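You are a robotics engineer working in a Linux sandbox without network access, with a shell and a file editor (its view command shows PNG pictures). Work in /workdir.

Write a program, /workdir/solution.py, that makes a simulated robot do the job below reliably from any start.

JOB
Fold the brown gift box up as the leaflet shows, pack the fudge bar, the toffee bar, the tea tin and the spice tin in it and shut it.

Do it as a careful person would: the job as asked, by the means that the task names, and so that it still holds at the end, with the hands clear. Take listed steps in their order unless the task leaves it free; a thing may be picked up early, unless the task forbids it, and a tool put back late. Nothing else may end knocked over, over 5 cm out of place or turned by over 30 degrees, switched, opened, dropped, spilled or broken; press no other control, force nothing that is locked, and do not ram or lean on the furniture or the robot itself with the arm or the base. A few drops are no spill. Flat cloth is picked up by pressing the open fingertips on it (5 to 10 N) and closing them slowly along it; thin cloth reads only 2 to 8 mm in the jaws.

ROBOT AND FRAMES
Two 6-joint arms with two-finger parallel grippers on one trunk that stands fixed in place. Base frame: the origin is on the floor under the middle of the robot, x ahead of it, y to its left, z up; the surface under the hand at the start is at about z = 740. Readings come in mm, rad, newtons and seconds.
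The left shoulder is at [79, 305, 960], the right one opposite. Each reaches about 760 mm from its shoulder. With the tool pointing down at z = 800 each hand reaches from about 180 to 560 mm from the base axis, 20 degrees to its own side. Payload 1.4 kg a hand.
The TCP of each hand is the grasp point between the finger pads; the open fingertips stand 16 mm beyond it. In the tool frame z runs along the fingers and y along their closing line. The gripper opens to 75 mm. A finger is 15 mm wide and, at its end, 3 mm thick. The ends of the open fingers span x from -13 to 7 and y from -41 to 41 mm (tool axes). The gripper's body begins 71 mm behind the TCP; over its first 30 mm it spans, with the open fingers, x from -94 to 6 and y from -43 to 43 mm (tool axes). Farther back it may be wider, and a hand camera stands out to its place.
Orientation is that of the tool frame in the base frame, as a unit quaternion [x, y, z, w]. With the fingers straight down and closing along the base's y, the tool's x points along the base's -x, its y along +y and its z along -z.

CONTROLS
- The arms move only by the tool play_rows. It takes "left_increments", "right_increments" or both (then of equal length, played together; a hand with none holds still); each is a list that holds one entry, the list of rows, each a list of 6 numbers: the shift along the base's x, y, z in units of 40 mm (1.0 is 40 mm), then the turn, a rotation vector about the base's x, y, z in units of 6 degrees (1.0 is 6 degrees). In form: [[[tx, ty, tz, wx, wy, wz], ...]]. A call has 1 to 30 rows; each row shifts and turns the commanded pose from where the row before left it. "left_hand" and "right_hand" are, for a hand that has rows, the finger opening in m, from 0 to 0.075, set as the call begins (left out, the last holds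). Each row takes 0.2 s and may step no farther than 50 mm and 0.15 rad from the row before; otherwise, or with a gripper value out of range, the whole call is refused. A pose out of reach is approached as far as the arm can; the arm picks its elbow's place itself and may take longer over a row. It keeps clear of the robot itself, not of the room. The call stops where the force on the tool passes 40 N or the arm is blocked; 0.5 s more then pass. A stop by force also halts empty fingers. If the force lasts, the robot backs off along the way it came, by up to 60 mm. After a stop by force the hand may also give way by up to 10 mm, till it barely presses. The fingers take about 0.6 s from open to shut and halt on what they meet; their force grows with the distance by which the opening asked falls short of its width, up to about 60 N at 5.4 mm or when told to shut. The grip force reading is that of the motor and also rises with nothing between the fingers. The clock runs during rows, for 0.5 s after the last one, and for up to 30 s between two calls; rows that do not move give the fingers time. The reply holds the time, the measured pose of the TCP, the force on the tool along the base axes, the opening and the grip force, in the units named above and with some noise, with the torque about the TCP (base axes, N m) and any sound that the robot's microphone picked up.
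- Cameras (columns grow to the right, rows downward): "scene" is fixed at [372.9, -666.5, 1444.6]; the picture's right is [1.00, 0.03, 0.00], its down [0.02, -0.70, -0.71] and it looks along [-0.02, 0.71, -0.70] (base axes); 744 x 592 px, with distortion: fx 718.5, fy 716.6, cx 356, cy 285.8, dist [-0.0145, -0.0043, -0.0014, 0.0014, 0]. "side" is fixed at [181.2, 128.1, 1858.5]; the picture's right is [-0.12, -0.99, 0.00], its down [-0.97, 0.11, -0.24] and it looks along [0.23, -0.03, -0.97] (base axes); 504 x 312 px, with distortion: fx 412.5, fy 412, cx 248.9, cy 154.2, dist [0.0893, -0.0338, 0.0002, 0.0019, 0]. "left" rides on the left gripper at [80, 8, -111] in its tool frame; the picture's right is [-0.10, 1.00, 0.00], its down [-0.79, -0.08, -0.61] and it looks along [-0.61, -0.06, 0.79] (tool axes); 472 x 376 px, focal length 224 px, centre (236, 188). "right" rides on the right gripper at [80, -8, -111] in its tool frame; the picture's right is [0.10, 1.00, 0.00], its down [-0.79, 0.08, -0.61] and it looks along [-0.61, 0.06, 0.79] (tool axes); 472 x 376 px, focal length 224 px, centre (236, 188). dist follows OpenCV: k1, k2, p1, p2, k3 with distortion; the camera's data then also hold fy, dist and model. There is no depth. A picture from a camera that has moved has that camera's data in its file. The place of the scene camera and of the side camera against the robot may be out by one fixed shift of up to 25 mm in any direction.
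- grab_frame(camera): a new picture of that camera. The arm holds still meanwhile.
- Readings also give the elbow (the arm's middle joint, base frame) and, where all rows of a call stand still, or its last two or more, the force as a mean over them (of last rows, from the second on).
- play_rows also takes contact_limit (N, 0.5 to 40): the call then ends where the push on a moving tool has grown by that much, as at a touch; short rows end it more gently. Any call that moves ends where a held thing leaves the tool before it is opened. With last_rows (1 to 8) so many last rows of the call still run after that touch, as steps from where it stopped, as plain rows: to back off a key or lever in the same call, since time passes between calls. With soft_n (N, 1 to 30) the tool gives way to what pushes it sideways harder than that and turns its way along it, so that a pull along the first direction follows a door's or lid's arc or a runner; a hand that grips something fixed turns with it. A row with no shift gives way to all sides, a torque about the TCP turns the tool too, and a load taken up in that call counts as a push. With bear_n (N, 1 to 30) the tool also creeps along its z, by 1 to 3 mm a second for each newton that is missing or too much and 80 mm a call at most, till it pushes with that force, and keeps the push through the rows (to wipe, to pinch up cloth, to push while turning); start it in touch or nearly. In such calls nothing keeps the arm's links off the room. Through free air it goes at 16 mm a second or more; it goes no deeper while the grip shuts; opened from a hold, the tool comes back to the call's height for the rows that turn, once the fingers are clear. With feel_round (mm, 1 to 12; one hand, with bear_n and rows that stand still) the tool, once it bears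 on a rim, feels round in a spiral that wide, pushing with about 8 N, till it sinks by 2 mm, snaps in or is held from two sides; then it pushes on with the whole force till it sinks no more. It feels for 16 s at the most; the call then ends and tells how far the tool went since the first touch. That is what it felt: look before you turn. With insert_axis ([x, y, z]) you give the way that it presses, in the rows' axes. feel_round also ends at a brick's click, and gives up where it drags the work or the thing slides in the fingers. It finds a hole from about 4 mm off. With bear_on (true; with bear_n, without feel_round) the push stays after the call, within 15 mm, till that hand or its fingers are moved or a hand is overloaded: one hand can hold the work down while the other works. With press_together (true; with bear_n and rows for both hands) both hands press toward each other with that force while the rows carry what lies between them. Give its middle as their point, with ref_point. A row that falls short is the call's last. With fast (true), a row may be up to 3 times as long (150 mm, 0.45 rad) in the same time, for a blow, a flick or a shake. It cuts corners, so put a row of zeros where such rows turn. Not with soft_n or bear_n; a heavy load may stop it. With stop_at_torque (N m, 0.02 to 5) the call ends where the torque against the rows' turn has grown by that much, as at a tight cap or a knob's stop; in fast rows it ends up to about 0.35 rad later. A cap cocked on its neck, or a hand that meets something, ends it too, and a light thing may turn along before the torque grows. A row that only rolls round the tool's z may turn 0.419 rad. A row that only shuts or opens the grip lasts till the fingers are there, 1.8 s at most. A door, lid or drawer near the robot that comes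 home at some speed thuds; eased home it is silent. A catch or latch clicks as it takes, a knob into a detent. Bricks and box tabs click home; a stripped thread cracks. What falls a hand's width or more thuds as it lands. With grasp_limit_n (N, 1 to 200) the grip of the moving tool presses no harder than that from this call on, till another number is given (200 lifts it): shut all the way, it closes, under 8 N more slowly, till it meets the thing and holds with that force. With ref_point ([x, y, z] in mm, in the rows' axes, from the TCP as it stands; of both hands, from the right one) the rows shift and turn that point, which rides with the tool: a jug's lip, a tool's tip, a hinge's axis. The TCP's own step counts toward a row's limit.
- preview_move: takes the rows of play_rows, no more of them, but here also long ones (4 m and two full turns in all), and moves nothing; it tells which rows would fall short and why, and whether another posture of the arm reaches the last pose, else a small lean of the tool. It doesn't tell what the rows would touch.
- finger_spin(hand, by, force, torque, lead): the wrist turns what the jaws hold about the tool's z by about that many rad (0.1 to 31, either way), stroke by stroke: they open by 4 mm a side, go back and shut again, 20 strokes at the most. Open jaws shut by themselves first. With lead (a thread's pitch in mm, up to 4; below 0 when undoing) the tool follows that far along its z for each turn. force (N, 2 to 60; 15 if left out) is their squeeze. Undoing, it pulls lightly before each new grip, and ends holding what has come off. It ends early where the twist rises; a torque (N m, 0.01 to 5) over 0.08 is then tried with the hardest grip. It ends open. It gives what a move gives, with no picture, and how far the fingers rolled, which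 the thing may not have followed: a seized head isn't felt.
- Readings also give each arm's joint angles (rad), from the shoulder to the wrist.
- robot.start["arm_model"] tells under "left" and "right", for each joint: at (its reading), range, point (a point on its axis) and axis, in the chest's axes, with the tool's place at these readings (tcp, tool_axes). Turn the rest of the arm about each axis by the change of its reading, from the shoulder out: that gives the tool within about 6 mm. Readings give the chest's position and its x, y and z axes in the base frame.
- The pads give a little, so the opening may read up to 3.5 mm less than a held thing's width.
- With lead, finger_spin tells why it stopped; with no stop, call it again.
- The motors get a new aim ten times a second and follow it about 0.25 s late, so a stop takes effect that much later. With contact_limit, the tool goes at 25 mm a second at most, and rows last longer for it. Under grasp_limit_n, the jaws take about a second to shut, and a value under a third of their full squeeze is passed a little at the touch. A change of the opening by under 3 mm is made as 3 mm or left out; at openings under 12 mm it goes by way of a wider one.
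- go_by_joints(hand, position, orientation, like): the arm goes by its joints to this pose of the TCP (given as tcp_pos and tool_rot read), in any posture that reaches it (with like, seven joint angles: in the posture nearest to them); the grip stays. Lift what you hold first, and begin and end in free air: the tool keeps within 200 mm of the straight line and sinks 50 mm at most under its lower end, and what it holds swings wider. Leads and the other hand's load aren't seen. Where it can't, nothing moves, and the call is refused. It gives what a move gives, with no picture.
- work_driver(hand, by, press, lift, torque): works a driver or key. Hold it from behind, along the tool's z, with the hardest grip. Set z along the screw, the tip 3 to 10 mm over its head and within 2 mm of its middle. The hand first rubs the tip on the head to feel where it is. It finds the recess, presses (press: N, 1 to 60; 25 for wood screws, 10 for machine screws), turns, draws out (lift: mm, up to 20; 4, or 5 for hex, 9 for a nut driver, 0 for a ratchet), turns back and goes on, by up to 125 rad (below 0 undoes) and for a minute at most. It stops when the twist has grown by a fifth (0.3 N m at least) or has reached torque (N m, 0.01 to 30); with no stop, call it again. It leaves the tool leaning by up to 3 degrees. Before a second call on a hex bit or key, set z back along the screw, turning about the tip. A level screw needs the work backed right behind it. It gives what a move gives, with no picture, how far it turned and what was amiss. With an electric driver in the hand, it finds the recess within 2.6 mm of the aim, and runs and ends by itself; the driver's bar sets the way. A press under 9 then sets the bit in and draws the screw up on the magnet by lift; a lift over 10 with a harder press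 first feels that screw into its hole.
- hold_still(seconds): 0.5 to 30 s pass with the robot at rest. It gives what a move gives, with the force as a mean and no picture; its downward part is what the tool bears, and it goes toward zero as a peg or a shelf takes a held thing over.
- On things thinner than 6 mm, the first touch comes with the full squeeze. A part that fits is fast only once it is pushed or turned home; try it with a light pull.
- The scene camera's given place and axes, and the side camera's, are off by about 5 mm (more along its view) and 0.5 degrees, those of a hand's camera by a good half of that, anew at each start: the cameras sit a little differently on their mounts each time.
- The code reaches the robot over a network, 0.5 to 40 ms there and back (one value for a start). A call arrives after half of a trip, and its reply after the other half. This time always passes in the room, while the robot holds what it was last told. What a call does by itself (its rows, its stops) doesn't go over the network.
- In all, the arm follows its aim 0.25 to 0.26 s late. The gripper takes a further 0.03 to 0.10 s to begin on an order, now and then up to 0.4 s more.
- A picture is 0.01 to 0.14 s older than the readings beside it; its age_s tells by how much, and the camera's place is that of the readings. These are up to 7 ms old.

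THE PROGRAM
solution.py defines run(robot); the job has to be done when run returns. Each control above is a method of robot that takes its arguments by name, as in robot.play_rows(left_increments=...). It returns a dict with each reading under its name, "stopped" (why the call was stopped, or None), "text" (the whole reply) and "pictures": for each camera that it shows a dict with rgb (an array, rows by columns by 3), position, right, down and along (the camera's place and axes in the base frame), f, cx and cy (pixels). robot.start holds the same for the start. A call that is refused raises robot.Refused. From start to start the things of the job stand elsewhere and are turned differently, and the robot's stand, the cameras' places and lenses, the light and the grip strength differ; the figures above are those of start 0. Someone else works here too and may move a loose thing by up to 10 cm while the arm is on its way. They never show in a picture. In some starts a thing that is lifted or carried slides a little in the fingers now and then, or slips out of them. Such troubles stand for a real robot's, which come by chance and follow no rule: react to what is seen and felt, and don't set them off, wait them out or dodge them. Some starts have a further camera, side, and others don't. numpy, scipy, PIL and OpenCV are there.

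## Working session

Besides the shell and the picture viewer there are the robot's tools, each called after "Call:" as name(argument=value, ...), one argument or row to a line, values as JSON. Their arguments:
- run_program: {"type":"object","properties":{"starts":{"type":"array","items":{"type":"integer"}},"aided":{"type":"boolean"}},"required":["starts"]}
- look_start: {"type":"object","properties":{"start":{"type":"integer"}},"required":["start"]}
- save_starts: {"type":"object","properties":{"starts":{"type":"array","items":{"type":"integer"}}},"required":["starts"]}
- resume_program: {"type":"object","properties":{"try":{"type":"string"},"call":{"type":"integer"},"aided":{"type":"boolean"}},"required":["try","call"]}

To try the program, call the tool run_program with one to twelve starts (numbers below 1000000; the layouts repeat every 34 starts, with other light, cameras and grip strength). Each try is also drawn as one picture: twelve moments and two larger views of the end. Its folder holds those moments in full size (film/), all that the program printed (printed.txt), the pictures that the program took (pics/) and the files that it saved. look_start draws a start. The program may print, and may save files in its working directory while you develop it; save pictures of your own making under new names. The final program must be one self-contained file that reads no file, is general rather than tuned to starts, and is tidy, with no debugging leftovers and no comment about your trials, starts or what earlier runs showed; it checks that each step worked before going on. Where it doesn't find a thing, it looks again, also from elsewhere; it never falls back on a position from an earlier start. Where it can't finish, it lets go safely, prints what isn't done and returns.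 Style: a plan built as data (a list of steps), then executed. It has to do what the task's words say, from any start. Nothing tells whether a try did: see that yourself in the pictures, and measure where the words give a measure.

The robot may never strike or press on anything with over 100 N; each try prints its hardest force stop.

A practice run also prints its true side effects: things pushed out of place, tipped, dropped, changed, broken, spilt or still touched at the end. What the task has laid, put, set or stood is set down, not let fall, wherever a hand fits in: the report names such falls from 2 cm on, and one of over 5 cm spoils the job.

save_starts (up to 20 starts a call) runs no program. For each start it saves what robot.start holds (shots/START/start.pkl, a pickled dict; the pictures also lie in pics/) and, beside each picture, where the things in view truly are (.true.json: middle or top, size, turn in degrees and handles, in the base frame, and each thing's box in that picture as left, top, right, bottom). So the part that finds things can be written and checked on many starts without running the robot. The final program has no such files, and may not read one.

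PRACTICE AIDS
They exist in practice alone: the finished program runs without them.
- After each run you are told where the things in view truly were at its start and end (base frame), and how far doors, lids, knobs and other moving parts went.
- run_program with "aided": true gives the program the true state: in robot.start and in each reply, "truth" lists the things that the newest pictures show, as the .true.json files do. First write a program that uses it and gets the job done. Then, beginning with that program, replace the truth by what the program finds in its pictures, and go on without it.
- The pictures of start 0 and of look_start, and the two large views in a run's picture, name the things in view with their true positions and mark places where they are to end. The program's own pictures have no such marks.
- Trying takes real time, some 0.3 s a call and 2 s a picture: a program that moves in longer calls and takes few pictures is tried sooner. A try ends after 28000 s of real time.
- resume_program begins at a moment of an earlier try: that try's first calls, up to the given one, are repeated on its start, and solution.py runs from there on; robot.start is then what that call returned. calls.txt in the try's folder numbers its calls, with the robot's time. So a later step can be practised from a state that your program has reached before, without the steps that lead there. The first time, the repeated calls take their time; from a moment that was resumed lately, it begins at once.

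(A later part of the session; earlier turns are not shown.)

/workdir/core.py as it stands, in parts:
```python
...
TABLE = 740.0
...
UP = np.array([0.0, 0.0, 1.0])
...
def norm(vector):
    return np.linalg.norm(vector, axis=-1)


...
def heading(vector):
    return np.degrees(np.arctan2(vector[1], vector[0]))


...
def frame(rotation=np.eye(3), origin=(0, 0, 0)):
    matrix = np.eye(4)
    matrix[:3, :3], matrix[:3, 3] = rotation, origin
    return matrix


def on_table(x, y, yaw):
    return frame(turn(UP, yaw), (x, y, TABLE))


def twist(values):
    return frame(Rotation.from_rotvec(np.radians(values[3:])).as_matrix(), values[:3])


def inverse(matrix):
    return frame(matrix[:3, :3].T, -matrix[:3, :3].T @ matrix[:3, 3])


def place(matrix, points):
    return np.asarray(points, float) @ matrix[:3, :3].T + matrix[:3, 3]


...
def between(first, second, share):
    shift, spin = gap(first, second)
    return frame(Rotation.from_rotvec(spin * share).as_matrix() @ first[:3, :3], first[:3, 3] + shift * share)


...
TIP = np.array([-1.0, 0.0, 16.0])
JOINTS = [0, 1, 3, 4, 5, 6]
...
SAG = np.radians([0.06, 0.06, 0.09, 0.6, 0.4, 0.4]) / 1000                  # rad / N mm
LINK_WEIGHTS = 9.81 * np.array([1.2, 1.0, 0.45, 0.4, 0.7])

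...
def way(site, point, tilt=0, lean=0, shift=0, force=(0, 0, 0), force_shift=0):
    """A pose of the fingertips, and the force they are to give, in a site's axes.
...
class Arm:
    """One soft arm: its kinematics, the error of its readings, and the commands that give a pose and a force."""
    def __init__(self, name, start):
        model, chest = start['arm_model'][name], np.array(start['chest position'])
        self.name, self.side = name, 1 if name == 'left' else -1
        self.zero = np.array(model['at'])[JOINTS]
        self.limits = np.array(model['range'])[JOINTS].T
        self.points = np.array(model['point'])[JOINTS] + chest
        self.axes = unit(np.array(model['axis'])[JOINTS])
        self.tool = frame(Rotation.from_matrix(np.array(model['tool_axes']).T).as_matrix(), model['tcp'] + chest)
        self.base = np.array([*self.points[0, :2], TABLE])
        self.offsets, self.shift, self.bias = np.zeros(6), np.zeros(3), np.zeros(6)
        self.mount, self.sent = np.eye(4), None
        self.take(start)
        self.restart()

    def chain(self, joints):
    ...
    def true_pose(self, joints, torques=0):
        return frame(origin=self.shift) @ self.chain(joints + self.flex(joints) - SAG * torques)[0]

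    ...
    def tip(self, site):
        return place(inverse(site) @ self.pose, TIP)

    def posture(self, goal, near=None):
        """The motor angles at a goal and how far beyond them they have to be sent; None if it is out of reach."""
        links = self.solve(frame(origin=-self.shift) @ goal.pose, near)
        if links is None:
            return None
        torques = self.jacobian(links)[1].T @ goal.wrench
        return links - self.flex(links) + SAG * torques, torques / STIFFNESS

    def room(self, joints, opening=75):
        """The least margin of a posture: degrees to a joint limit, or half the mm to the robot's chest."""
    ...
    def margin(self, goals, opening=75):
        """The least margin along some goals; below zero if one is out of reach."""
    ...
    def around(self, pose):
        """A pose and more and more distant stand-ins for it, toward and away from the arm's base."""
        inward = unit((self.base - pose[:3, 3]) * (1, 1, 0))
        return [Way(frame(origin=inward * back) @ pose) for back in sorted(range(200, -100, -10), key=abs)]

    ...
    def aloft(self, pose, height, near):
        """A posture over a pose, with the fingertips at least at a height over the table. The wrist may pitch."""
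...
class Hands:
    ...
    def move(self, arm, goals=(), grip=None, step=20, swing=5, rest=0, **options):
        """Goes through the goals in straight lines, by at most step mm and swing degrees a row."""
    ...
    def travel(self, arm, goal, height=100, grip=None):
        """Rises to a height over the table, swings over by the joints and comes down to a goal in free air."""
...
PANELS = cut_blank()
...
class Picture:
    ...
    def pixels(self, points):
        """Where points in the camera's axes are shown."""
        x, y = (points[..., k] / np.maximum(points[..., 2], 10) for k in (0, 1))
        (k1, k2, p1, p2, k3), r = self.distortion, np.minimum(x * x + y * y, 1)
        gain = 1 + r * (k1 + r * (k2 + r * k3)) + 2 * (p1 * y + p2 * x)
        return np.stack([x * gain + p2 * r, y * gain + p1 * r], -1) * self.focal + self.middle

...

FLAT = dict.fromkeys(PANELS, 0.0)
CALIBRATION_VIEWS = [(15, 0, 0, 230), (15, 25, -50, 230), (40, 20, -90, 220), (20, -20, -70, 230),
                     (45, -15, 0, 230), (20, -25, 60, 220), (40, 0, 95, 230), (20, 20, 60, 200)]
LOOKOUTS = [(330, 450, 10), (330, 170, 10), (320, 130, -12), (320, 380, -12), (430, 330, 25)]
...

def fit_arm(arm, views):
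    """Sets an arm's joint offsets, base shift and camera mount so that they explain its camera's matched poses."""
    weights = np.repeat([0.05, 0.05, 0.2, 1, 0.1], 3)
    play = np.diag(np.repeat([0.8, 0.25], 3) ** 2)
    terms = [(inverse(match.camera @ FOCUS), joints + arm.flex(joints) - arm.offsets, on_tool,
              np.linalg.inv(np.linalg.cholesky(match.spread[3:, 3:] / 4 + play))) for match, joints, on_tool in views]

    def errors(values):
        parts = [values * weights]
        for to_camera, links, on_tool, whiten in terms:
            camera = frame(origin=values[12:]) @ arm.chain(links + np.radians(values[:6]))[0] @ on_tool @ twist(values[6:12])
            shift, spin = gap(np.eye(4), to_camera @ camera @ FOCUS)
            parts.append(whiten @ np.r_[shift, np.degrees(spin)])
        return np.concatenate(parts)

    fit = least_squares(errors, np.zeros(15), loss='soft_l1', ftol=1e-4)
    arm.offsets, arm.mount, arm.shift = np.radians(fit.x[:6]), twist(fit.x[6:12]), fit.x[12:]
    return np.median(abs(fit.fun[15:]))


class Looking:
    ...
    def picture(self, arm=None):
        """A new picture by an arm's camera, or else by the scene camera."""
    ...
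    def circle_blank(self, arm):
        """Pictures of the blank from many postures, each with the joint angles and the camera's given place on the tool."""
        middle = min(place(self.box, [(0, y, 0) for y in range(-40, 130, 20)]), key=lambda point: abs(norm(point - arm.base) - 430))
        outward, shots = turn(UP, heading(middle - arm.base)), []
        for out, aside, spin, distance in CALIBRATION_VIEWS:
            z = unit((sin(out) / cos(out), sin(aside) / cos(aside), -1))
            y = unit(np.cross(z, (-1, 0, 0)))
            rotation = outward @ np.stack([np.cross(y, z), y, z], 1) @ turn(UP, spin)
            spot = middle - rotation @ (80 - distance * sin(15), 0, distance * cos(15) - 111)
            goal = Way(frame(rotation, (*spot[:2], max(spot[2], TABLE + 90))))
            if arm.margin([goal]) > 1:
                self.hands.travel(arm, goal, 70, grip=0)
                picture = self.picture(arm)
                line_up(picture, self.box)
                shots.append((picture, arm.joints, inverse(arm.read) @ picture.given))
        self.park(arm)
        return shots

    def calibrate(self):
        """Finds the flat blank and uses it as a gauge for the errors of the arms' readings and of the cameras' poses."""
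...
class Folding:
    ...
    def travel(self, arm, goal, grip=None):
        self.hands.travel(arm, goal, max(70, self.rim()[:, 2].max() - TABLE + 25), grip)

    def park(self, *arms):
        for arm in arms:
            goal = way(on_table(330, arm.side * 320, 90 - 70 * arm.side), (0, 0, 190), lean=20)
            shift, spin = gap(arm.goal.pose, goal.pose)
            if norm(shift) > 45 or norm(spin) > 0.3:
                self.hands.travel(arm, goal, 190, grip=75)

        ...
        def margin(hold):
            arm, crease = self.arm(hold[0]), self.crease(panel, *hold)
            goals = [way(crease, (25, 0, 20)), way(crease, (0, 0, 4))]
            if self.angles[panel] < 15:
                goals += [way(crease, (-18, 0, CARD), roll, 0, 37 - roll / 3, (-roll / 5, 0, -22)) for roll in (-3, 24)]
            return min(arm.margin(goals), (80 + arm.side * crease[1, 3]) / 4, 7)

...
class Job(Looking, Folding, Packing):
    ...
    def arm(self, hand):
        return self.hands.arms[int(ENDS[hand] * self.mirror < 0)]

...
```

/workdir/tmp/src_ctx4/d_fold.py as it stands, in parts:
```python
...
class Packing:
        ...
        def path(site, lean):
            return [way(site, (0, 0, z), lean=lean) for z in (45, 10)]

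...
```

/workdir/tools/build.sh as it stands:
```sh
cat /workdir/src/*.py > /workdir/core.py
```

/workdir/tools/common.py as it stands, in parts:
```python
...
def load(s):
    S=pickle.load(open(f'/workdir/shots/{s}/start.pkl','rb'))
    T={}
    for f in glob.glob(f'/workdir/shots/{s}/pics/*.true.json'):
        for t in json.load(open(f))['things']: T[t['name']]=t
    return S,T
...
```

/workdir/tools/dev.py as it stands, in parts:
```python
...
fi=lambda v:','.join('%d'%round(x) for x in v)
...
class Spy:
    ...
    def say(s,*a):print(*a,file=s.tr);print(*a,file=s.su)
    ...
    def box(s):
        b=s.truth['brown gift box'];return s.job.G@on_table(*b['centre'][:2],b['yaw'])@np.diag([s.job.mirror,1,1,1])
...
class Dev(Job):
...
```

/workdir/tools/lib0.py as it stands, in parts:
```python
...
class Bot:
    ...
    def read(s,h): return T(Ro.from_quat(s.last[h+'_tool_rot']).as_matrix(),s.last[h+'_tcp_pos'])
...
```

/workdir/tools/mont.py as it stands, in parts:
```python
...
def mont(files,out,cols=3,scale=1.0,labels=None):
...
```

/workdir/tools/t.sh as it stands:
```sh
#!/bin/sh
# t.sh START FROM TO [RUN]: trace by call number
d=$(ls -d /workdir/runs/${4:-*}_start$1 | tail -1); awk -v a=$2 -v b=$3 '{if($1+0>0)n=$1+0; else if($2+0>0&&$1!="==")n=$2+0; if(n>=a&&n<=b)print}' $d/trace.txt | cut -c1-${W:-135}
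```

View /workdir/start0/pics/000_scene.png

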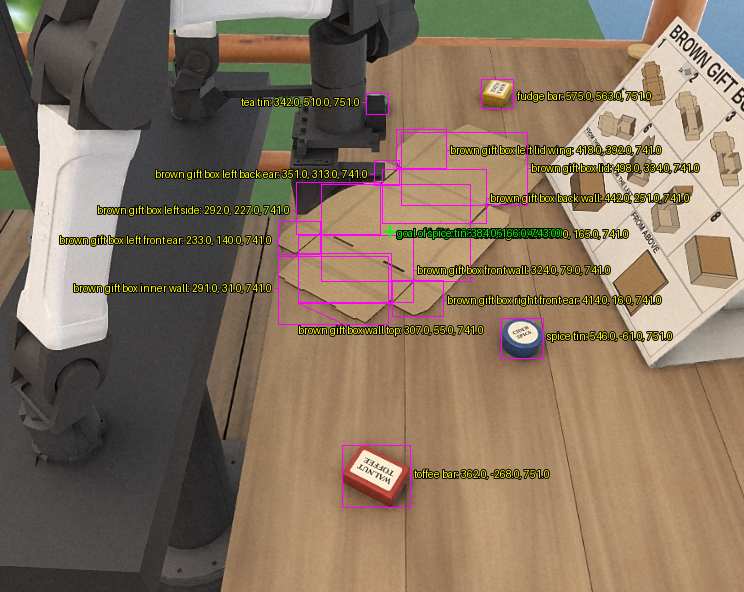

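```bash
cd /workdir && cat tools/mont.py tools/common.py && cat > tmp/f1.py <<'E'
import sys,pickle;sys.path[:0]=['/workdir/tools','/workdir']
from core import *
from mont import mont
from common import load
L=pickle.load(open('runs/047_start13/log.pkl','rb'))['log']
ims=[e['data']['rgb'][...,::-1] for e in L if e['arm']][:2]
for s in (3,7):
    st,_=load(s);ims.append(st['pictures']['right']['rgb'][...,::-1])
mont(ims,'tmp/m.png',2)
for s in range(0,34,3):
    st,_=load(s)
    for h in ('left','right'):
        a=Arm(h,st);P=Picture(st['pictures'][h]);m=inverse(a.read)@P.given
        print(s,h[0],m[:3,3].round(1),m[:3,2].round(3),P.focal[0],P.middle,end=' | ')
    print()
E
python tmp/f1.py
```

```text
import sys,cv2,numpy as np
def mont(files,out,cols=3,scale=1.0,labels=None):
    ims=[cv2.imread(f) if isinstance(f,str) else f for f in files]
    ims=[cv2.resize(i,None,fx=scale,fy=scale,interpolation=cv2.INTER_AREA if scale<1 else cv2.INTER_CUBIC) for i in ims]
    h=max(i.shape[0] for i in ims);w=max(i.shape[1] for i in ims)
    rows=(len(ims)+cols-1)//cols
    M=np.zeros((rows*h,cols*w,3),np.uint8)
    for k,i in enumerate(ims):
        r,c=divmod(k,cols)
        M[r*h:r*h+i.shape[0],c*w:c*w+i.shape[1]]=i
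        t=labels[k] if labels else (files[k][-28:] if isinstance(files[k],str) else str(k))
        cv2.putText(M,t,(c*w+3,r*h+12),0,0.42,(0,255,255),1)
    cv2.imwrite(out,M)
if __name__=='__main__':
    mont(sys.argv[4:],sys.argv[1],int(sys.argv[2]),float(sys.argv[3]))
import json,glob,pickle,numpy as np,cv2
def load(s):
    S=pickle.load(open(f'/workdir/shots/{s}/start.pkl','rb'))
    T={}
    for f in glob.glob(f'/workdir/shots/{s}/pics/*.true.json'):
        for t in json.load(open(f))['things']: T[t['name']]=t
    return S,T
PIV={'back wall':(0,79.1),'front wall':(0,-79.1),'inner wall':(0,-136.8),'left back ear':(-110.3,75.8),'left front ear':(-110.3,-75.7),'left lid wing':(-79.5,204.5),'left side':(-84,0),'lid':(0,130.1),'lid flap':(0,278.2),'right back ear':(110.3,75.8),'right front ear':(110.3,-75.7),'right lid wing':(79.5,204.5),'right side':(84,0),'wall top':(0,-130.1)}
def boxpose(T):
    A=[(0,0)];B=[T['brown gift box']['centre'][:2]]
    for n,p in PIV.items():
        if 'brown gift box '+n in T: A.append(p);B.append(T['brown gift box '+n]['pivot'][:2])
    A=np.array(A,float);B=np.array(B,float);a=A-A.mean(0);b=B-B.mean(0)
    th=np.arctan2((a[:,0]*b[:,1]-a[:,1]*b[:,0]).sum(),(a*b).sum())
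    R=np.array([[np.cos(th),-np.sin(th)],[np.sin(th),np.cos(th)]])
    return B.mean(0)-R@A.mean(0),th
def proj(c,P):
    P=np.asarray(P,float)-c['position']
    z=P@np.asarray(c['along']);x=P@np.asarray(c['right'])/z;y=P@np.asarray(c['down'])/z
    if 'dist' in c:
        k1,k2,p1,p2,k3=c['dist'];r=x*x+y*y;g=1+k1*r+k2*r*r+k3*r**3
        x,y=x*g+2*p1*x*y+p2*(r+2*x*x),y*g+p1*(r+2*y*y)+2*p2*x*y
    return np.stack([c['cx']+c['f']*x,c['cy']+c.get('fy',c['f'])*y],-1)
0 l [  80.8    7.4 -110.6] [-0.61 -0.06  0.79] 223.9 [235.5 187.5] | 0 r [  81.3   -8.4 -111.8] [-0.611  0.059  0.789] 223.9 [235.5 187.5] | 
3 l [  81.1    7.1 -110.9] [-0.609 -0.06   0.791] 223.9 [235.5 187.5] | 3 r [  81.    -8.1 -112. ] [-0.61   0.057  0.791] 223.9 [235.5 187.5] | 
6 l [  81.     7.2 -110.6] [-0.609 -0.058  0.791] 223.9 [235.5 187.5] | 6 r [  80.9   -8.2 -111.6] [-0.608  0.061  0.792] 223.9 [235.5 187.5] | 
9 l [  80.5    7.4 -110.8] [-0.608 -0.059  0.792] 223.9 [235.5 187.5] | 9 r [  80.9   -8.3 -111.9] [-0.608  0.063  0.792] 223.9 [235.5 187.5] | 
12 l [  81.1    7.2 -110.9] [-0.609 -0.061  0.791] 223.9 [235.5 187.5] | 12 r [  80.2   -8.3 -111.3] [-0.608  0.059  0.792] 223.9 [235.5 187.5] | 
15 l [  81.     7.6 -110.7] [-0.607 -0.059  0.792] 223.9 [235.5 187.5] | 15 r [  80.9   -8.3 -111.7] [-0.608  0.061  0.792] 223.9 [235.5 187.5] | 
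18 l [  80.9    7.3 -110.5] [-0.608 -0.061  0.792] 223.9 [235.5 187.5] | 18 r [  80.9   -8.4 -111.6] [-0.609  0.06   0.791] 223.9 [235.5 187.5] | 
21 l [  81.2    7.1 -110.9] [-0.609 -0.058  0.791] 223.9 [235.5 187.5] | 21 r [  80.7   -8.1 -111.7] [-0.608  0.06   0.792] 223.9 [235.5 187.5] | 
24 l [  80.9    7.2 -111.1] [-0.609 -0.06   0.791] 223.9 [235.5 187.5] | 24 r [  80.9   -8.1 -111.6] [-0.61   0.058  0.79 ] 223.9 [235.5 187.5] | 
27 l [  80.9    7.6 -110.9] [-0.611 -0.059  0.79 ] 223.9 [235.5 187.5] | 27 r [  81.    -8.3 -111.8] [-0.61   0.061  0.79 ] 223.9 [235.5 187.5] | 
30 l [  81.     7.1 -111.1] [-0.61  -0.058  0.791] 223.9 [235.5 187.5] | 30 r [  81.3   -8.1 -112. ] [-0.609  0.061  0.791] 223.9 [235.5 187.5] | 
33 l [  81.     7.3 -110.7] [-0.608 -0.059  0.792] 223.9 [235.5 187.5] | 33 r [  80.8   -8.2 -111.9] [-0.607  0.06   0.792] 223.9 [235.5 187.5] | 
```

View /workdir/tmp/m.png

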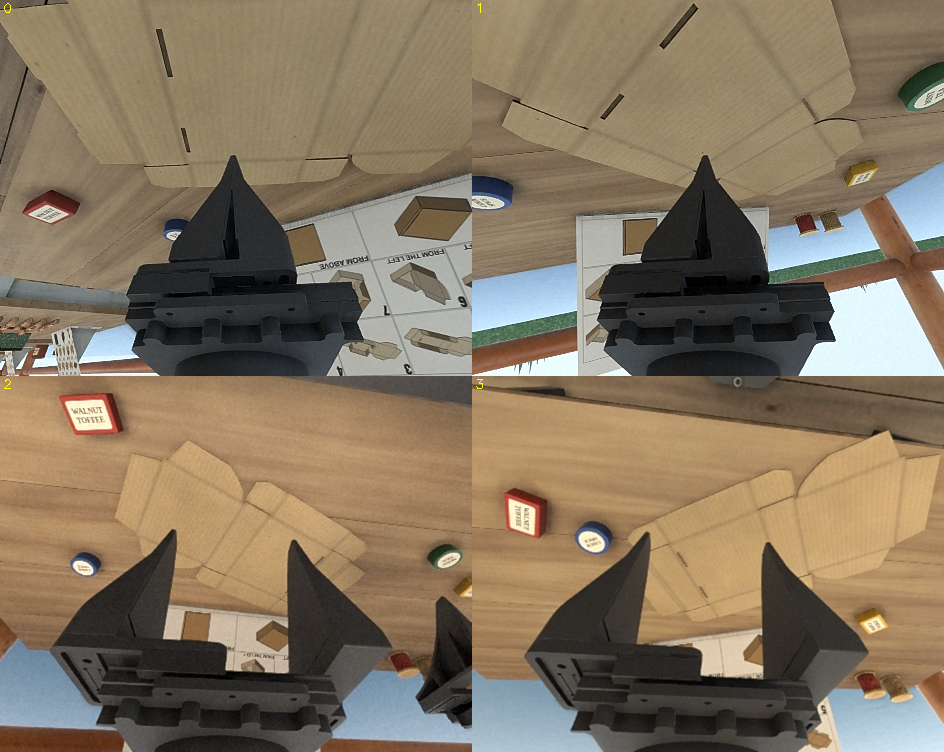

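```bash
cd /workdir && cat > tmp/f2.py <<'E'
import sys,pickle;sys.path[:0]=['/workdir/tools','/workdir']
from core import *
from common import load
def tips(value):
    big=cv2.resize(value[135:195,140:330],None,fx=4,fy=4,interpolation=cv2.INTER_CUBIC)
    out=[]
    for first in (0,380):
        half=big[:,first:first+380];lim=(np.percentile(half,3)+np.median(half))/2
        n,lab,stats,_=cv2.connectedComponentsWithStats(np.uint8(half<lim))
        r,c=np.nonzero(lab==1+stats[1:,4].argmax());out.append(((c[:500].mean()+first+.5)/4-.5+140,(r[:500].mean()+.5)/4-.5+135))
    return np.array(out)
for h in ('left','right'):
    A=[]
    for s in range(34):
        st,_=load(s);P=Picture(st['pictures'][h]);t=tips(P.value);A.append([*t.ravel(),norm(t[0]-t[1]),heading(t[1]-t[0]),st[h+'_width']])
    A=np.array(A);print(h,np.median(A,0).round(2),(1.48*np.median(abs(A-np.median(A,0)),0)).round(2));print(A[:8].round(1))
E
python tmp/f2.py
```

```text
left [175.37 166.88 296.69 156.17 121.6   -4.81  75.  ] [3.91 3.13 3.41 2.8  2.37 0.24 0.  ]
[[178.1 165.6 296.  156.5 118.2  -4.4  75.1]
 [181.3 168.9 299.4 159.  118.5  -4.8  75. ]
 [176.1 167.4 296.5 157.5 120.9  -4.7  74.9]
 [173.6 173.9 294.3 163.3 121.2  -5.   74.9]
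 [172.9 164.4 295.2 154.2 122.7  -4.8  75. ]
 [172.6 167.1 292.4 157.1 120.3  -4.8  75. ]
 [177.4 170.  293.2 160.4 116.3  -4.8  75. ]
 [167.3 166.9 289.3 156.2 122.5  -5.   75. ]]
right [172.58 156.19 294.77 166.51 121.9    4.82  75.  ] [2.56 4.02 2.32 3.6  3.03 0.13 0.  ]
[[170.4 152.6 290.6 162.8 120.7   4.8  75.1]
 [175.7 158.7 295.3 168.9 120.1   4.9  75. ]
 [170.4 152.7 290.8 163.2 120.9   5.   74.9]
 [172.1 155.9 293.9 166.3 122.3   4.9  74.9]
 [174.2 152.4 295.2 162.6 121.4   4.8  75. ]
 [172.3 159.1 294.1 170.1 122.3   5.1  75. ]
 [164.7 135.5 295.2 165.5 133.9  12.9  75. ]
 [173.8 158.8 296.  168.8 122.7   4.7  75. ]]
```

```bash
cd /workdir && cat > tmp/f3.py <<'E'
import sys,pickle;sys.path[:0]=['/workdir/tools','/workdir']
from core import *
d,arms,n,tr=pickle.load(open('runs/047_start13/ck_4.pkl','rb'))
a=arms[0];print(np.degrees(a.limits).round(0),np.degrees(a.aim).round(0),a.goal.pose.round(2))
pose=a.goal.pose
for goal in a.around(frame(origin=UP * max(0, TABLE + 190 - place(pose, TIP)[2])) @ pose)[::3]:
    p=a.posture(goal,a.aim)
    print(goal.pose[:3,3].round(),p and np.degrees(p[0]).round(),p and a.room(np.clip(p[0], a.limits[0] + 0.06, a.limits[1] - 0.06)))
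E
python tmp/f3.py; sh tools/t.sh 13 148 160
```

```text
[[-148.  -88.    2.  -88.    2. -118.]
 [ 173.  118.  175.   88.  178.  118.]] [ 53.  67.  33.  79.  90. -34.] [[  0.   1.  -0. 371.]
 [  1.   0.  -0. -64.]
 [  0.   0.  -1. 841.]
 [  0.   0.   0.   1.]]
[371. -64. 946.] None None
[358. -49. 946.] None None
[390. -87. 946.] None None
[339. -26. 946.] [ 53.  49.  42.  88.  90. -33.] 3.4377467707849423
[ 410. -110.  946.] None None
[319.  -3. 946.] [ 53.  39.  60.  80.  90. -33.] 7.7298110997188685
[ 429. -132.  946.] None None
[293.  27. 946.] [ 53.  29.  76.  74.  90. -33.] 13.608619532497627
[274.  50. 946.] [ 54.  22.  86.  71.  90. -33.] 16.532113411862618
[254.  73. 946.] [ 54.  15.  95.  69.  90. -32.] 18.545537258521453
148 fold_pan:882 l e2,1,4 F2,-4,-1 w40 B:(380,-98,1,0) ns:57
149 check:863 l e2,1,1 F0,-2,-2 w40 
150 check:863 l e3,2,4 F-5,6,-1 w75 
   look 152 check:864 err 3,1,0 ns 55/55
== 3 fold near side up 82-152 t209 ns:55
!! 153 fold the far side up: the left hand cannot reach
154 let_go:1241 r e-1,0,0 F-2,0,0 w75 
155 let_go:1242 r e0,1,1 F-2,2,-3 w75 
156 let_go:1241 l e-1,3,-3 F4,-5,0 w75 
157 let_go:1242 l e1,0,0 F7,-8,0 w75 
158 park:766<let_go r e1,-2,-1 F0,-3,3 w75 
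159 park:766<let_go l e1,-1,3 F0,-1,0 w75 
   spot 160 fud 0,-2 tof -2,0 tea 1,-1 spi -1,-1
```

```bash
cd /workdir && cat >> tmp/f3.py <<'E'
print('---')
goal = way(on_table(330, a.side * 320, 90 - 70 * a.side), (0, 0, 190), lean=20)
ends = a.aloft(a.goal.pose, 190, a.aim), a.aloft(goal.pose, 190, None)
print(np.degrees(ends).round())
near=a.aim
for sh in np.linspace(0,1,4):
    p=a.posture(Way(between(a.goal.pose,a.true_pose(ends[0]),sh)),near);print(p and np.degrees(p[0]).round(1));near=p[0] if p else near
for j3 in range(0,50,5):
    q=a.aim.copy();q[2]=np.radians(j3);_,ax,pt=a.chain(q);print(j3,norm(pt[3]-pt[1]).round(1),end='; ')
E
python tmp/f3.py | sed -n '/---/,$p'
```

```text
---
[[ 53.  65.  12.  85.  90. -34.]
 [ -9.   0. 110.  65.  70. -75.]]
[ 52.6  67.   32.8  79.3  89.9 -33.8]
[ 52.6  63.3  31.6  78.5  89.9 -33.7]
[ 52.7  61.3  27.4  78.9  89.9 -33.7]
[ 52.7  64.2  13.7  84.   89.9 -33.6]
0 512.6; 5 514.8; 10 516.0; 15 516.2; 20 515.5; 25 513.8; 30 511.1; 35 507.4; 40 502.8; 45 497.2; 
```

```bash
cd /workdir && cat >> tmp/f2.py <<'E'
print('---')
D=[]
for s in range(34):
    st,_=load(s)
    for h in ('left','right'):
        a=Arm(h,st);P=Picture(st['pictures'][h]);D.append((h,P,inverse(P.given)@a.read,tips(P.value)))
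for hs in (['left'],['right'],['left','right']):
    f=lambda v:np.concatenate([(P.pixels(place(M,[(v[0],v[3]-v[1],v[2]),(v[0],v[3]+v[1],v[2])]))-t).ravel() for h,P,M,t in D if h in hs]+[[(v[0]-3)*10]])
    print(hs,least_squares(f,[3,39,14,0],loss='soft_l1',f_scale=3).x.round(2))
E
python tmp/f2.py | sed -n '/---/,$p'; python - <<'E'
import sys;sys.path[:0]=['/workdir/tools','/workdir']
from common import *
st,_=load(3);im=st['pictures']['right']['rgb'][135:195,140:330,::-1];cv2.imwrite('/workdir/tmp/m.png',cv2.resize(im,None,fx=5,fy=5,interpolation=cv2.INTER_CUBIC))
E
```

```text
---
['left'] [ 3.   40.96 18.69 -0.55]
['right'] [ 3.   41.15 17.8  -0.96]
['left', 'right'] [ 2.96 41.11 18.36 -0.77]
```

View /workdir/tmp/m.png

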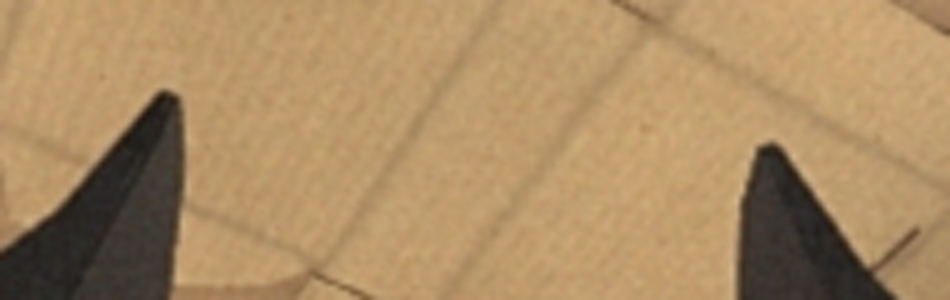

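```bash
cd /workdir && python - <<'E'
import re
def sub(f,a,b):
    s=open(f).read();assert s.count(a)==1,(f,a,s.count(a));open(f,'w').write(s.replace(a,b))
sub('src/a_base.py',"""        self.limits = np.array(model['range'])[JOINTS].T
""","""        self.limits = np.array(model['range'])[JOINTS].T
        self.limits[0, 2] = STRAIGHTEST_ELBOW
""")
sub('src/a_base.py',"LINK_WEIGHTS = 9.81","STRAIGHTEST_ELBOW = np.radians(20)\nLINK_WEIGHTS = 9.81")
sub('src/c_look.py','''def fit_arm(arm, views):
    """Sets an arm's joint offsets, base shift and camera mount so that they explain its camera's matched poses."""
    weights = np.repeat([0.05, 0.05, 0.2, 1, 0.1], 3)
''','''def sight_fingertips(pictures):
    """The pixels of the tips of the open fingers, which are dark and stay put in all pictures of their hand's camera."""
    value, tips = np.median([picture.value for picture in pictures], 0), []
    for left in 140, 235:
        window = cv2.resize(value[135:195, left:left + 95], None, fx=4, fy=4, interpolation=cv2.INTER_CUBIC)
        _, patches, sizes, _ = cv2.connectedComponentsWithStats(np.uint8(window < np.percentile(window, (3, 50)).mean()))
        tips.append(np.argwhere(patches == 1 + sizes[1:, 4].argmax())[:500].mean(0)[::-1] / 4 + (left, 135) - 0.375)
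    return np.array(tips)


def fit_arm(arm, views, pictures):
    """Sets an arm's joint offsets, base shift and camera mount so that they explain its camera's matched poses."""
    weights, tips = np.repeat([0.05, 0.05, 0.2, 1, 0.1], 3), sight_fingertips(pictures)
''')
sub('src/c_look.py',"""        parts = [values * weights]
""","""        parts = [values * weights, 2 * np.ravel(pictures[0].pixels(place(inverse(views[0][2] @ twist(values[6:12])), FINGERTIPS)) - tips)]
""")
sub('src/c_look.py',"FLAT = dict.fromkeys(PANELS, 0.0)\n","FLAT = dict.fromkeys(PANELS, 0.0)\nFINGERTIPS = [(5.5, -40.4, 14.1), (5.5, 39.1, 14.1)]\n")
sub('src/c_look.py',"fit_arm(arm, views)\n","fit_arm(arm, views, [shot[0] for shot in shots[arm]])\n")
sub('src/c_look.py',"(*spot[:2], max(spot[2], TABLE + 90))","(spot[0], max(spot[1] * arm.side, -50) * arm.side, max(spot[2], TABLE + 90))")
sub('src/c_look.py',"self.hands.travel(arm, goal, 70, grip=0)","self.hands.travel(arm, goal, 70, grip=75)")
open('tools/sub.py','w').write('''def sub(f,a,b):
    f='/workdir/'+f;s=open(f).read();assert s.count(a)==1,(f,a[:60],s.count(a));open(f,'w').write(s.replace(a,b))
def redef(f,name,new):
    """replaces a whole def"""
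    import re
    f='/workdir/'+f;s=open(f).read();m=re.search(r'^( *)def %s\\(.*\\n(?:(?:\\1 +.*)?\\n)*'%name,s,re.M);body=m.group(0);tail=body[len(body.rstrip('\\n')):]
    open(f,'w').write(s[:m.start()]+(new.strip('\\n')+tail if new else '')+s[m.end():])
''')
E
sh tools/build.sh; cat > solution.py <<'E'
import sys; sys.path.insert(0,'/workdir/tools')
import dev,core,pickle,traceback
from core import *
def run(robot):
    core.CALIBRATION_VIEWS+=[(-10,0,20,200),(0,-35,-30,200),(0,35,30,200),(0,0,-80,200)]
    j=dev.Dev(robot);R=j.robot;touch=[]
    try:
        j.calibrate()
        R.say('gauge',dev.fi([*(j.box[:2,3]-R.truth['brown gift box']['centre'][:2])]),'mirror',j.mirror,*[dev.fi(np.degrees(a.offsets))+'/'+dev.fi(a.shift) for a in j.hands.arms])
        for a in j.hands.arms:
            spots=place(j.box,list(product((-50,0,50),range(-150,260,20),[0])))
            for rho in (320,420):
                spot=min(spots,key=lambda p:abs(norm(p-a.base)-rho))
                site=on_table(*spot[:2],heading(spot-a.base)+90)
                if a.margin([way(site,(0,0,30),lean=5)])<5 or spot[1]*a.side<-60:continue
                j.hands.travel(a,way(site,(0,0,25),lean=5),70,0)
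                for F in (8,18):
                    j.hands.move(a,[way(site,(0,0,4),lean=5,force=(0,0,-f)) for f in (F-8,F)],step=6,rest=2)
                    touch.append((a.name,a.joints,a.torques,F));R.say('touch',a.name,F,a.tip(site).round(1))
                j.hands.move(a,[way(site,(0,0,h),lean=5) for h in (4,30)])
            j.park(a)
    except Exception:R.say(traceback.format_exc()[-500:])
    pickle.dump(dict(log=R.log,errs=R.errs,touch=touch,start={k:v for k,v in R.start.items() if k!='pictures'},arms=j.hands.arms),open('log.pkl','wb'))
E
python - <<'E'
import sys;sys.path[:0]=['/workdir/tools','/workdir']
from common import *
print(' '.join('%d:(%d,%d,%d)'%(s,*load(s)[1]['brown gift box']['centre'][:2],load(s)[1]['brown gift box']['yaw']) for s in range(34)))
E
```

```text
0:(383,165,-34) 1:(458,-47,164) 2:(421,43,151) 3:(462,22,156) 4:(339,127,154) 5:(489,120,-32) 6:(408,-57,-20) 7:(481,-55,30) 8:(443,122,18) 9:(439,117,164) 10:(396,134,5) 11:(453,37,-153) 12:(460,65,143) 13:(456,40,-44) 14:(468,-61,145) 15:(549,63,25) 16:(434,-24,-7) 17:(385,202,150) 18:(452,-73,-165) 19:(469,-20,148) 20:(459,28,48) 21:(532,31,156) 22:(440,135,-6) 23:(448,-107,131) 24:(443,-66,-18) 25:(471,-63,176) 26:(348,-187,35) 27:(421,-4,-18) 28:(527,-128,-13) 29:(509,11,-159) 30:(481,-158,25) 31:(443,-77,-156) 32:(392,22,170) 33:(447,-149,17)
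```

Call:
run_program(
  starts=[0,4,6,13,15,17,23,26,28,29,32,33],
  aided=true,
)

```text
start 0: the program ran to its end; ended at 76 s after 46 calls; force stops 0; side effects: none; picture: runs/048_start0/film.png
truly, at the start (base frame, mm): brown gift box middle [383.0, 165.0, 741.0], turned -34.0 degrees; fudge bar middle [575.0, 563.0, 751.0], turned -112.0 degrees; brown gift box inside top [384.0, 166.0, 743.0], turned -34.0 degrees; toffee bar middle [362.0, -268.0, 751.0], turned 152.0 degrees; tea tin middle [342.0, 510.0, 751.0], turned 132.0 degrees; spice tin middle [546.0, -61.0, 751.0], turned 29.0 degrees; brown gift box inner wall middle [291.0, 31.0, 741.0], turned to -0.0 degrees (shut 90.0, open 0.0); brown gift box wall top middle [307.0, 55.0, 741.0], turned to -0.0 degrees (shut 90.0, open 0.0); brown gift box left back ear middle [351.0, 313.0, 741.0], turned to 0.0 degrees (shut 90.0, open 0.0); brown gift box front wall middle [324.0, 79.0, 741.0], turned to -0.0 degrees (shut 90.0, open 0.0); brown gift box left lid wing middle [418.0, 392.0, 741.0], turned to 0.0 degrees (shut 90.0, open 0.0); brown gift box right front ear middle [414.0, 16.0, 741.0], turned to -0.0 degrees (shut 90.0, open 0.0); brown gift box left front ear middle [233.0, 140.0, 741.0], turned to -0.0 degrees (shut 90.0, open 0.0); brown gift box left side middle [292.0, 227.0, 741.0], turned to -0.0 degrees (shut 90.0, open 0.0); brown gift box back wall middle [442.0, 251.0, 741.0], turned to -0.0 degrees (shut 90.0, open 0.0); brown gift box lid middle [498.0, 334.0, 741.0], turned to 0.0 degrees (shut 90.0, open 0.0)
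truly, at the end (base frame, mm): brown gift box middle [383.0, 165.0, 741.0], turned -34.0 degrees; fudge bar middle [575.0, 563.0, 751.0], turned -112.0 degrees; brown gift box inside top [384.0, 166.0, 743.0], turned -34.0 degrees; toffee bar middle [362.0, -268.0, 751.0], turned 152.0 degrees; tea tin middle [342.0, 510.0, 751.0], turned 132.0 degrees; spice tin middle [546.0, -61.0, 751.0], turned 29.0 degrees; brown gift box front wall middle [324.0, 79.0, 741.0], turned to -0.0 degrees (shut 90.0, open 0.0); brown gift box wall top middle [307.0, 55.0, 741.0], turned to -0.0 degrees (shut 90.0, open 0.0); brown gift box inner wall middle [291.0, 31.0, 741.0], turned to -0.0 degrees (shut 90.0, open 0.0); brown gift box right front ear middle [414.0, 16.0, 741.0], turned to -0.0 degrees (shut 90.0, open 0.0); brown gift box right side middle [473.0, 103.0, 741.0], turned to -0.0 degrees (shut 90.0, open 0.0); brown gift box left front ear middle [233.0, 140.0, 741.0], turned to -0.0 degrees (shut 90.0, open 0.0); brown gift box left back ear middle [351.0, 313.0, 741.0], turned to 0.0 degrees (shut 90.0, open 0.0); brown gift box left side middle [292.0, 227.0, 741.0], turned to -0.0 degrees (shut 90.0, open 0.0); brown gift box left lid wing middle [418.0, 392.0, 741.0], turned to 0.0 degrees (shut 90.0, open 0.0); brown gift box back wall middle [442.0, 251.0, 741.0], turned to -0.0 degrees (shut 90.0, open 0.0)
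truly, parts that move: brown gift box inner wall turns from 90 (shut) to 0 (open) degrees: -0 at the start, -0 to -0 on the way, -0 at the end; brown gift box wall top turns from 90 (shut) to 0 (open) degrees: -0 at the start, -0 to -0 on the way, -0 at the end; brown gift box left back ear turns from 90 (shut) to 0 (open) degrees: 0 at the start, 0 to 0 on the way, 0 at the end; brown gift box front wall turns from 90 (shut) to 0 (open) degrees: -0 at the start, -0 to -0 on the way, -0 at the end; brown gift box left lid wing turns from 90 (shut) to 0 (open) degrees: 0 at the start, 0 to 0 on the way, 0 at the end; brown gift box right front ear turns from 90 (shut) to 0 (open) degrees: -0 at the start, -0 to -0 on the way, -0 at the end; brown gift box left front ear turns from 90 (shut) to 0 (open) degrees: -0 at the start, -0 to -0 on the way, -0 at the end; brown gift box left side turns from 90 (shut) to 0 (open) degrees: -0 at the start, -0 to -0 on the way, -0 at the end

start 4: the program ran to its end; ended at 107 s after 57 calls; force stops 0; side effects: none; picture: runs/048_start4/film.png
truly, at the start (base frame, mm): brown gift box middle [339.0, 127.0, 741.0], turned 154.0 degrees; fudge bar middle [376.0, 493.0, 751.0], turned 108.0 degrees; brown gift box inside top [338.0, 125.0, 743.0], turned 154.0 degrees; toffee bar middle [472.0, -189.0, 751.0], turned 7.0 degrees; tea tin middle [523.0, 450.0, 751.0], turned 14.0 degrees; spice tin middle [418.0, -327.0, 751.0], turned 161.0 degrees; brown gift box right front ear middle [285.0, 269.0, 741.0], turned to -0.0 degrees (shut 90.0, open 0.0); brown gift box front wall middle [384.0, 221.0, 741.0], turned to -0.0 degrees (shut 90.0, open 0.0); brown gift box wall top middle [396.0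, 247.0, 741.0], turned to -0.0 degrees (shut 90.0, open 0.0); brown gift box inner wall middle [409.0, 273.0, 741.0], turned to 0.0 degrees (shut 90.0, open 0.0); brown gift box right side middle [240.0, 174.0, 741.0], turned to -0.0 degrees (shut 90.0, open 0.0); brown gift box left front ear middle [483.0, 174.0, 741.0], turned to -0.0 degrees (shut 90.0, open 0.0); brown gift box left side middle [438.0, 79.0, 741.0], turned to -0.0 degrees (shut 90.0, open 0.0); brown gift box right back ear middle [195.0, 80.0, 741.0], turned to 0.0 degrees (shut 90.0, open 0.0); brown gift box back wall middle [293.0, 32.0, 741.0], turned to -0.0 degrees (shut 90.0, open 0.0); brown gift box left back ear middle [392.0, -15.0, 741.0], turned to 0.0 degrees (shut 90.0, open 0.0)
truly, at the end (base frame, mm): brown gift box middle [339.0, 127.0, 742.0], turned 154.0 degrees; fudge bar middle [376.0, 493.0, 751.0], turned 108.0 degrees; brown gift box inside top [338.0, 125.0, 743.0], turned 154.0 degrees; toffee bar middle [472.0, -189.0, 751.0], turned 7.0 degrees; tea tin middle [523.0, 450.0, 751.0], turned 14.0 degrees; spice tin middle [418.0, -327.0, 751.0], turned 161.0 degrees; brown gift box right front ear middle [285.0, 269.0, 742.0], turned to 0.0 degrees (shut 90.0, open 0.0); brown gift box inner wall middle [409.0, 273.0, 742.0], turned to 0.0 degrees (shut 90.0, open 0.0); brown gift box wall top middle [396.0, 247.0, 742.0], turned to 0.0 degrees (shut 90.0, open 0.0); brown gift box front wall middle [384.0, 221.0, 742.0], turned to 0.0 degrees (shut 90.0, open 0.0); brown gift box right side middle [240.0, 174.0, 742.0], turned to 0.0 degrees (shut 90.0, open 0.0); brown gift box left front ear middle [483.0, 174.0, 742.0], turned to 0.0 degrees (shut 90.0,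 open 0.0); brown gift box left lid wing middle [338.0, -103.0, 742.0], turned to 0.1 degrees (shut 90.0, open 0.0); brown gift box lid flap middle [209.0, -143.0, 742.0], turned to 0.0 degrees (shut 90.0, open 0.0); brown gift box left side middle [438.0, 79.0, 742.0], turned to 0.0 degrees (shut 90.0, open 0.0); brown gift box right back ear middle [195.0, 80.0, 742.0], turned to 0.0 degrees (shut 90.0, open 0.0)
truly, parts that move: brown gift box right front ear turns from 90 (shut) to 0 (open) degrees: -0 at the start, -0 to -0 on the way, 0 at the end; brown gift box front wall turns from 90 (shut) to 0 (open) degrees: -0 at the start, -0 to -0 on the way, 0 at the end; brown gift box wall top turns from 90 (shut) to 0 (open) degrees: -0 at the start, -0 to -0 on the way, 0 at the end; brown gift box inner wall turns from 90 (shut) to 0 (open) degrees: 0 at the start, 0 to 0 on the way, 0 at the end; brown gift box right side turns from 90 (shut) to 0 (open) degrees: -0 at the start, -0 to -0 on the way, 0 at the end; brown gift box left front ear turns from 90 (shut) to 0 (open) degrees: -0 at the start, -0 to -0 on the way, 0 at the end; brown gift box left side turns from 90 (shut) to 0 (open) degrees: -0 at the start, -0 to -0 on the way, 0 at the end; brown gift box right back ear turns from 90 (shut) to 0 (open) degrees: 0 at the start, 0 to 0 on the way, 0 at the end

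start 6: the program ran to its end; ended at 114 s after 63 calls; force stops 0; side effects: none; picture: runs/048_start6/film.png
truly, at the start (base frame, mm): brown gift box middle [408.0, -57.0, 741.0], turned -20.0 degrees; fudge bar middle [543.0, 381.0, 751.0], turned -100.0 degrees; brown gift box inside top [408.0, -55.0, 743.0], turned -20.0 degrees; toffee bar middle [337.0, -446.0, 751.0], turned -46.0 degrees; tea tin middle [266.0, 134.0, 751.0], turned -132.0 degrees; spice tin middle [412.0, -334.0, 751.0], turned -167.0 degrees; brown gift box left back ear middle [340.0, 78.0, 741.0], turned to 0.0 degrees (shut 90.0, open 0.0); brown gift box inner wall middle [353.0, -210.0, 741.0], turned to -0.0 degrees (shut 90.0, open 0.0); brown gift box wall top middle [363.0, -183.0, 741.0], turned to -0.0 degrees (shut 90.0, open 0.0); brown gift box left lid wing middle [384.0, 172.0, 741.0], turned to 0.0 degrees (shut 90.0, open 0.0); brown gift box front wall middle [373.0, -156.0, 741.0], turned to -0.0 degrees (shut 90.0, open 0.0); brown gift box left front ear middle [269.0, -119.0, 741.0], turned to -0.0 degrees (shut 90.0, open 0.0); brown gift box left side middle [305.0, -20.0, 741.0], turned to -0.0 degrees (shut 90.0, open 0.0); brown gift box back wall middle [443.0, 42.0, 741.0], turned to -0.0 degrees (shut 90.0, open 0.0); brown gift box lid middle [476.0, 135.0, 741.0], turned to 0.0 degrees (shut 90.0, open 0.0); brown gift box right front ear middle [476.0, -193.0, 741.0], turned to -0.0 degrees (shut 90.0, open 0.0)
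truly, at the end (base frame, mm): brown gift box middle [408.0, -57.0, 742.0], turned -20.0 degrees; fudge bar middle [543.0, 381.0, 751.0], turned -100.0 degrees; brown gift box inside top [408.0, -55.0, 743.0], turned -20.0 degrees; toffee bar middle [337.0, -446.0, 751.0], turned -46.0 degrees; tea tin middle [266.0, 134.0, 751.0], turned -132.0 degrees; spice tin middle [412.0, -334.0, 751.0], turned -167.0 degrees; brown gift box inner wall middle [353.0, -210.0, 742.0], turned to -0.0 degrees (shut 90.0, open 0.0); brown gift box wall top middle [363.0, -183.0, 742.0], turned to -0.0 degrees (shut 90.0, open 0.0); brown gift box left lid wing middle [384.0, 172.0, 742.0], turned to 0.0 degrees (shut 90.0, open 0.0); brown gift box front wall middle [373.0, -156.0, 742.0], turned to 0.0 degrees (shut 90.0, open 0.0); brown gift box right front ear middle [476.0, -193.0, 742.0], turned to 0.0 degrees (shut 90.0, open 0.0); brown gift box lid flap middle [508.0, 225.0, 742.0], turned to 0.0 degrees (shut 90.0, open 0.0); brown gift box left front ear middle [269.0, -119.0, 742.0], turned to 0.0 degrees (shut 90.0, open 0.0); brown gift box lid middle [476.0, 135.0, 742.0], turned to -0.1 degrees (shut 90.0, open 0.0); brown gift box left back ear middle [340.0, 78.0, 742.0], turned to 0.0 degrees (shut 90.0, open 0.0); brown gift box right side middle [511.0, -94.0, 742.0], turned to 0.0 degrees (shut 90.0, open 0.0)
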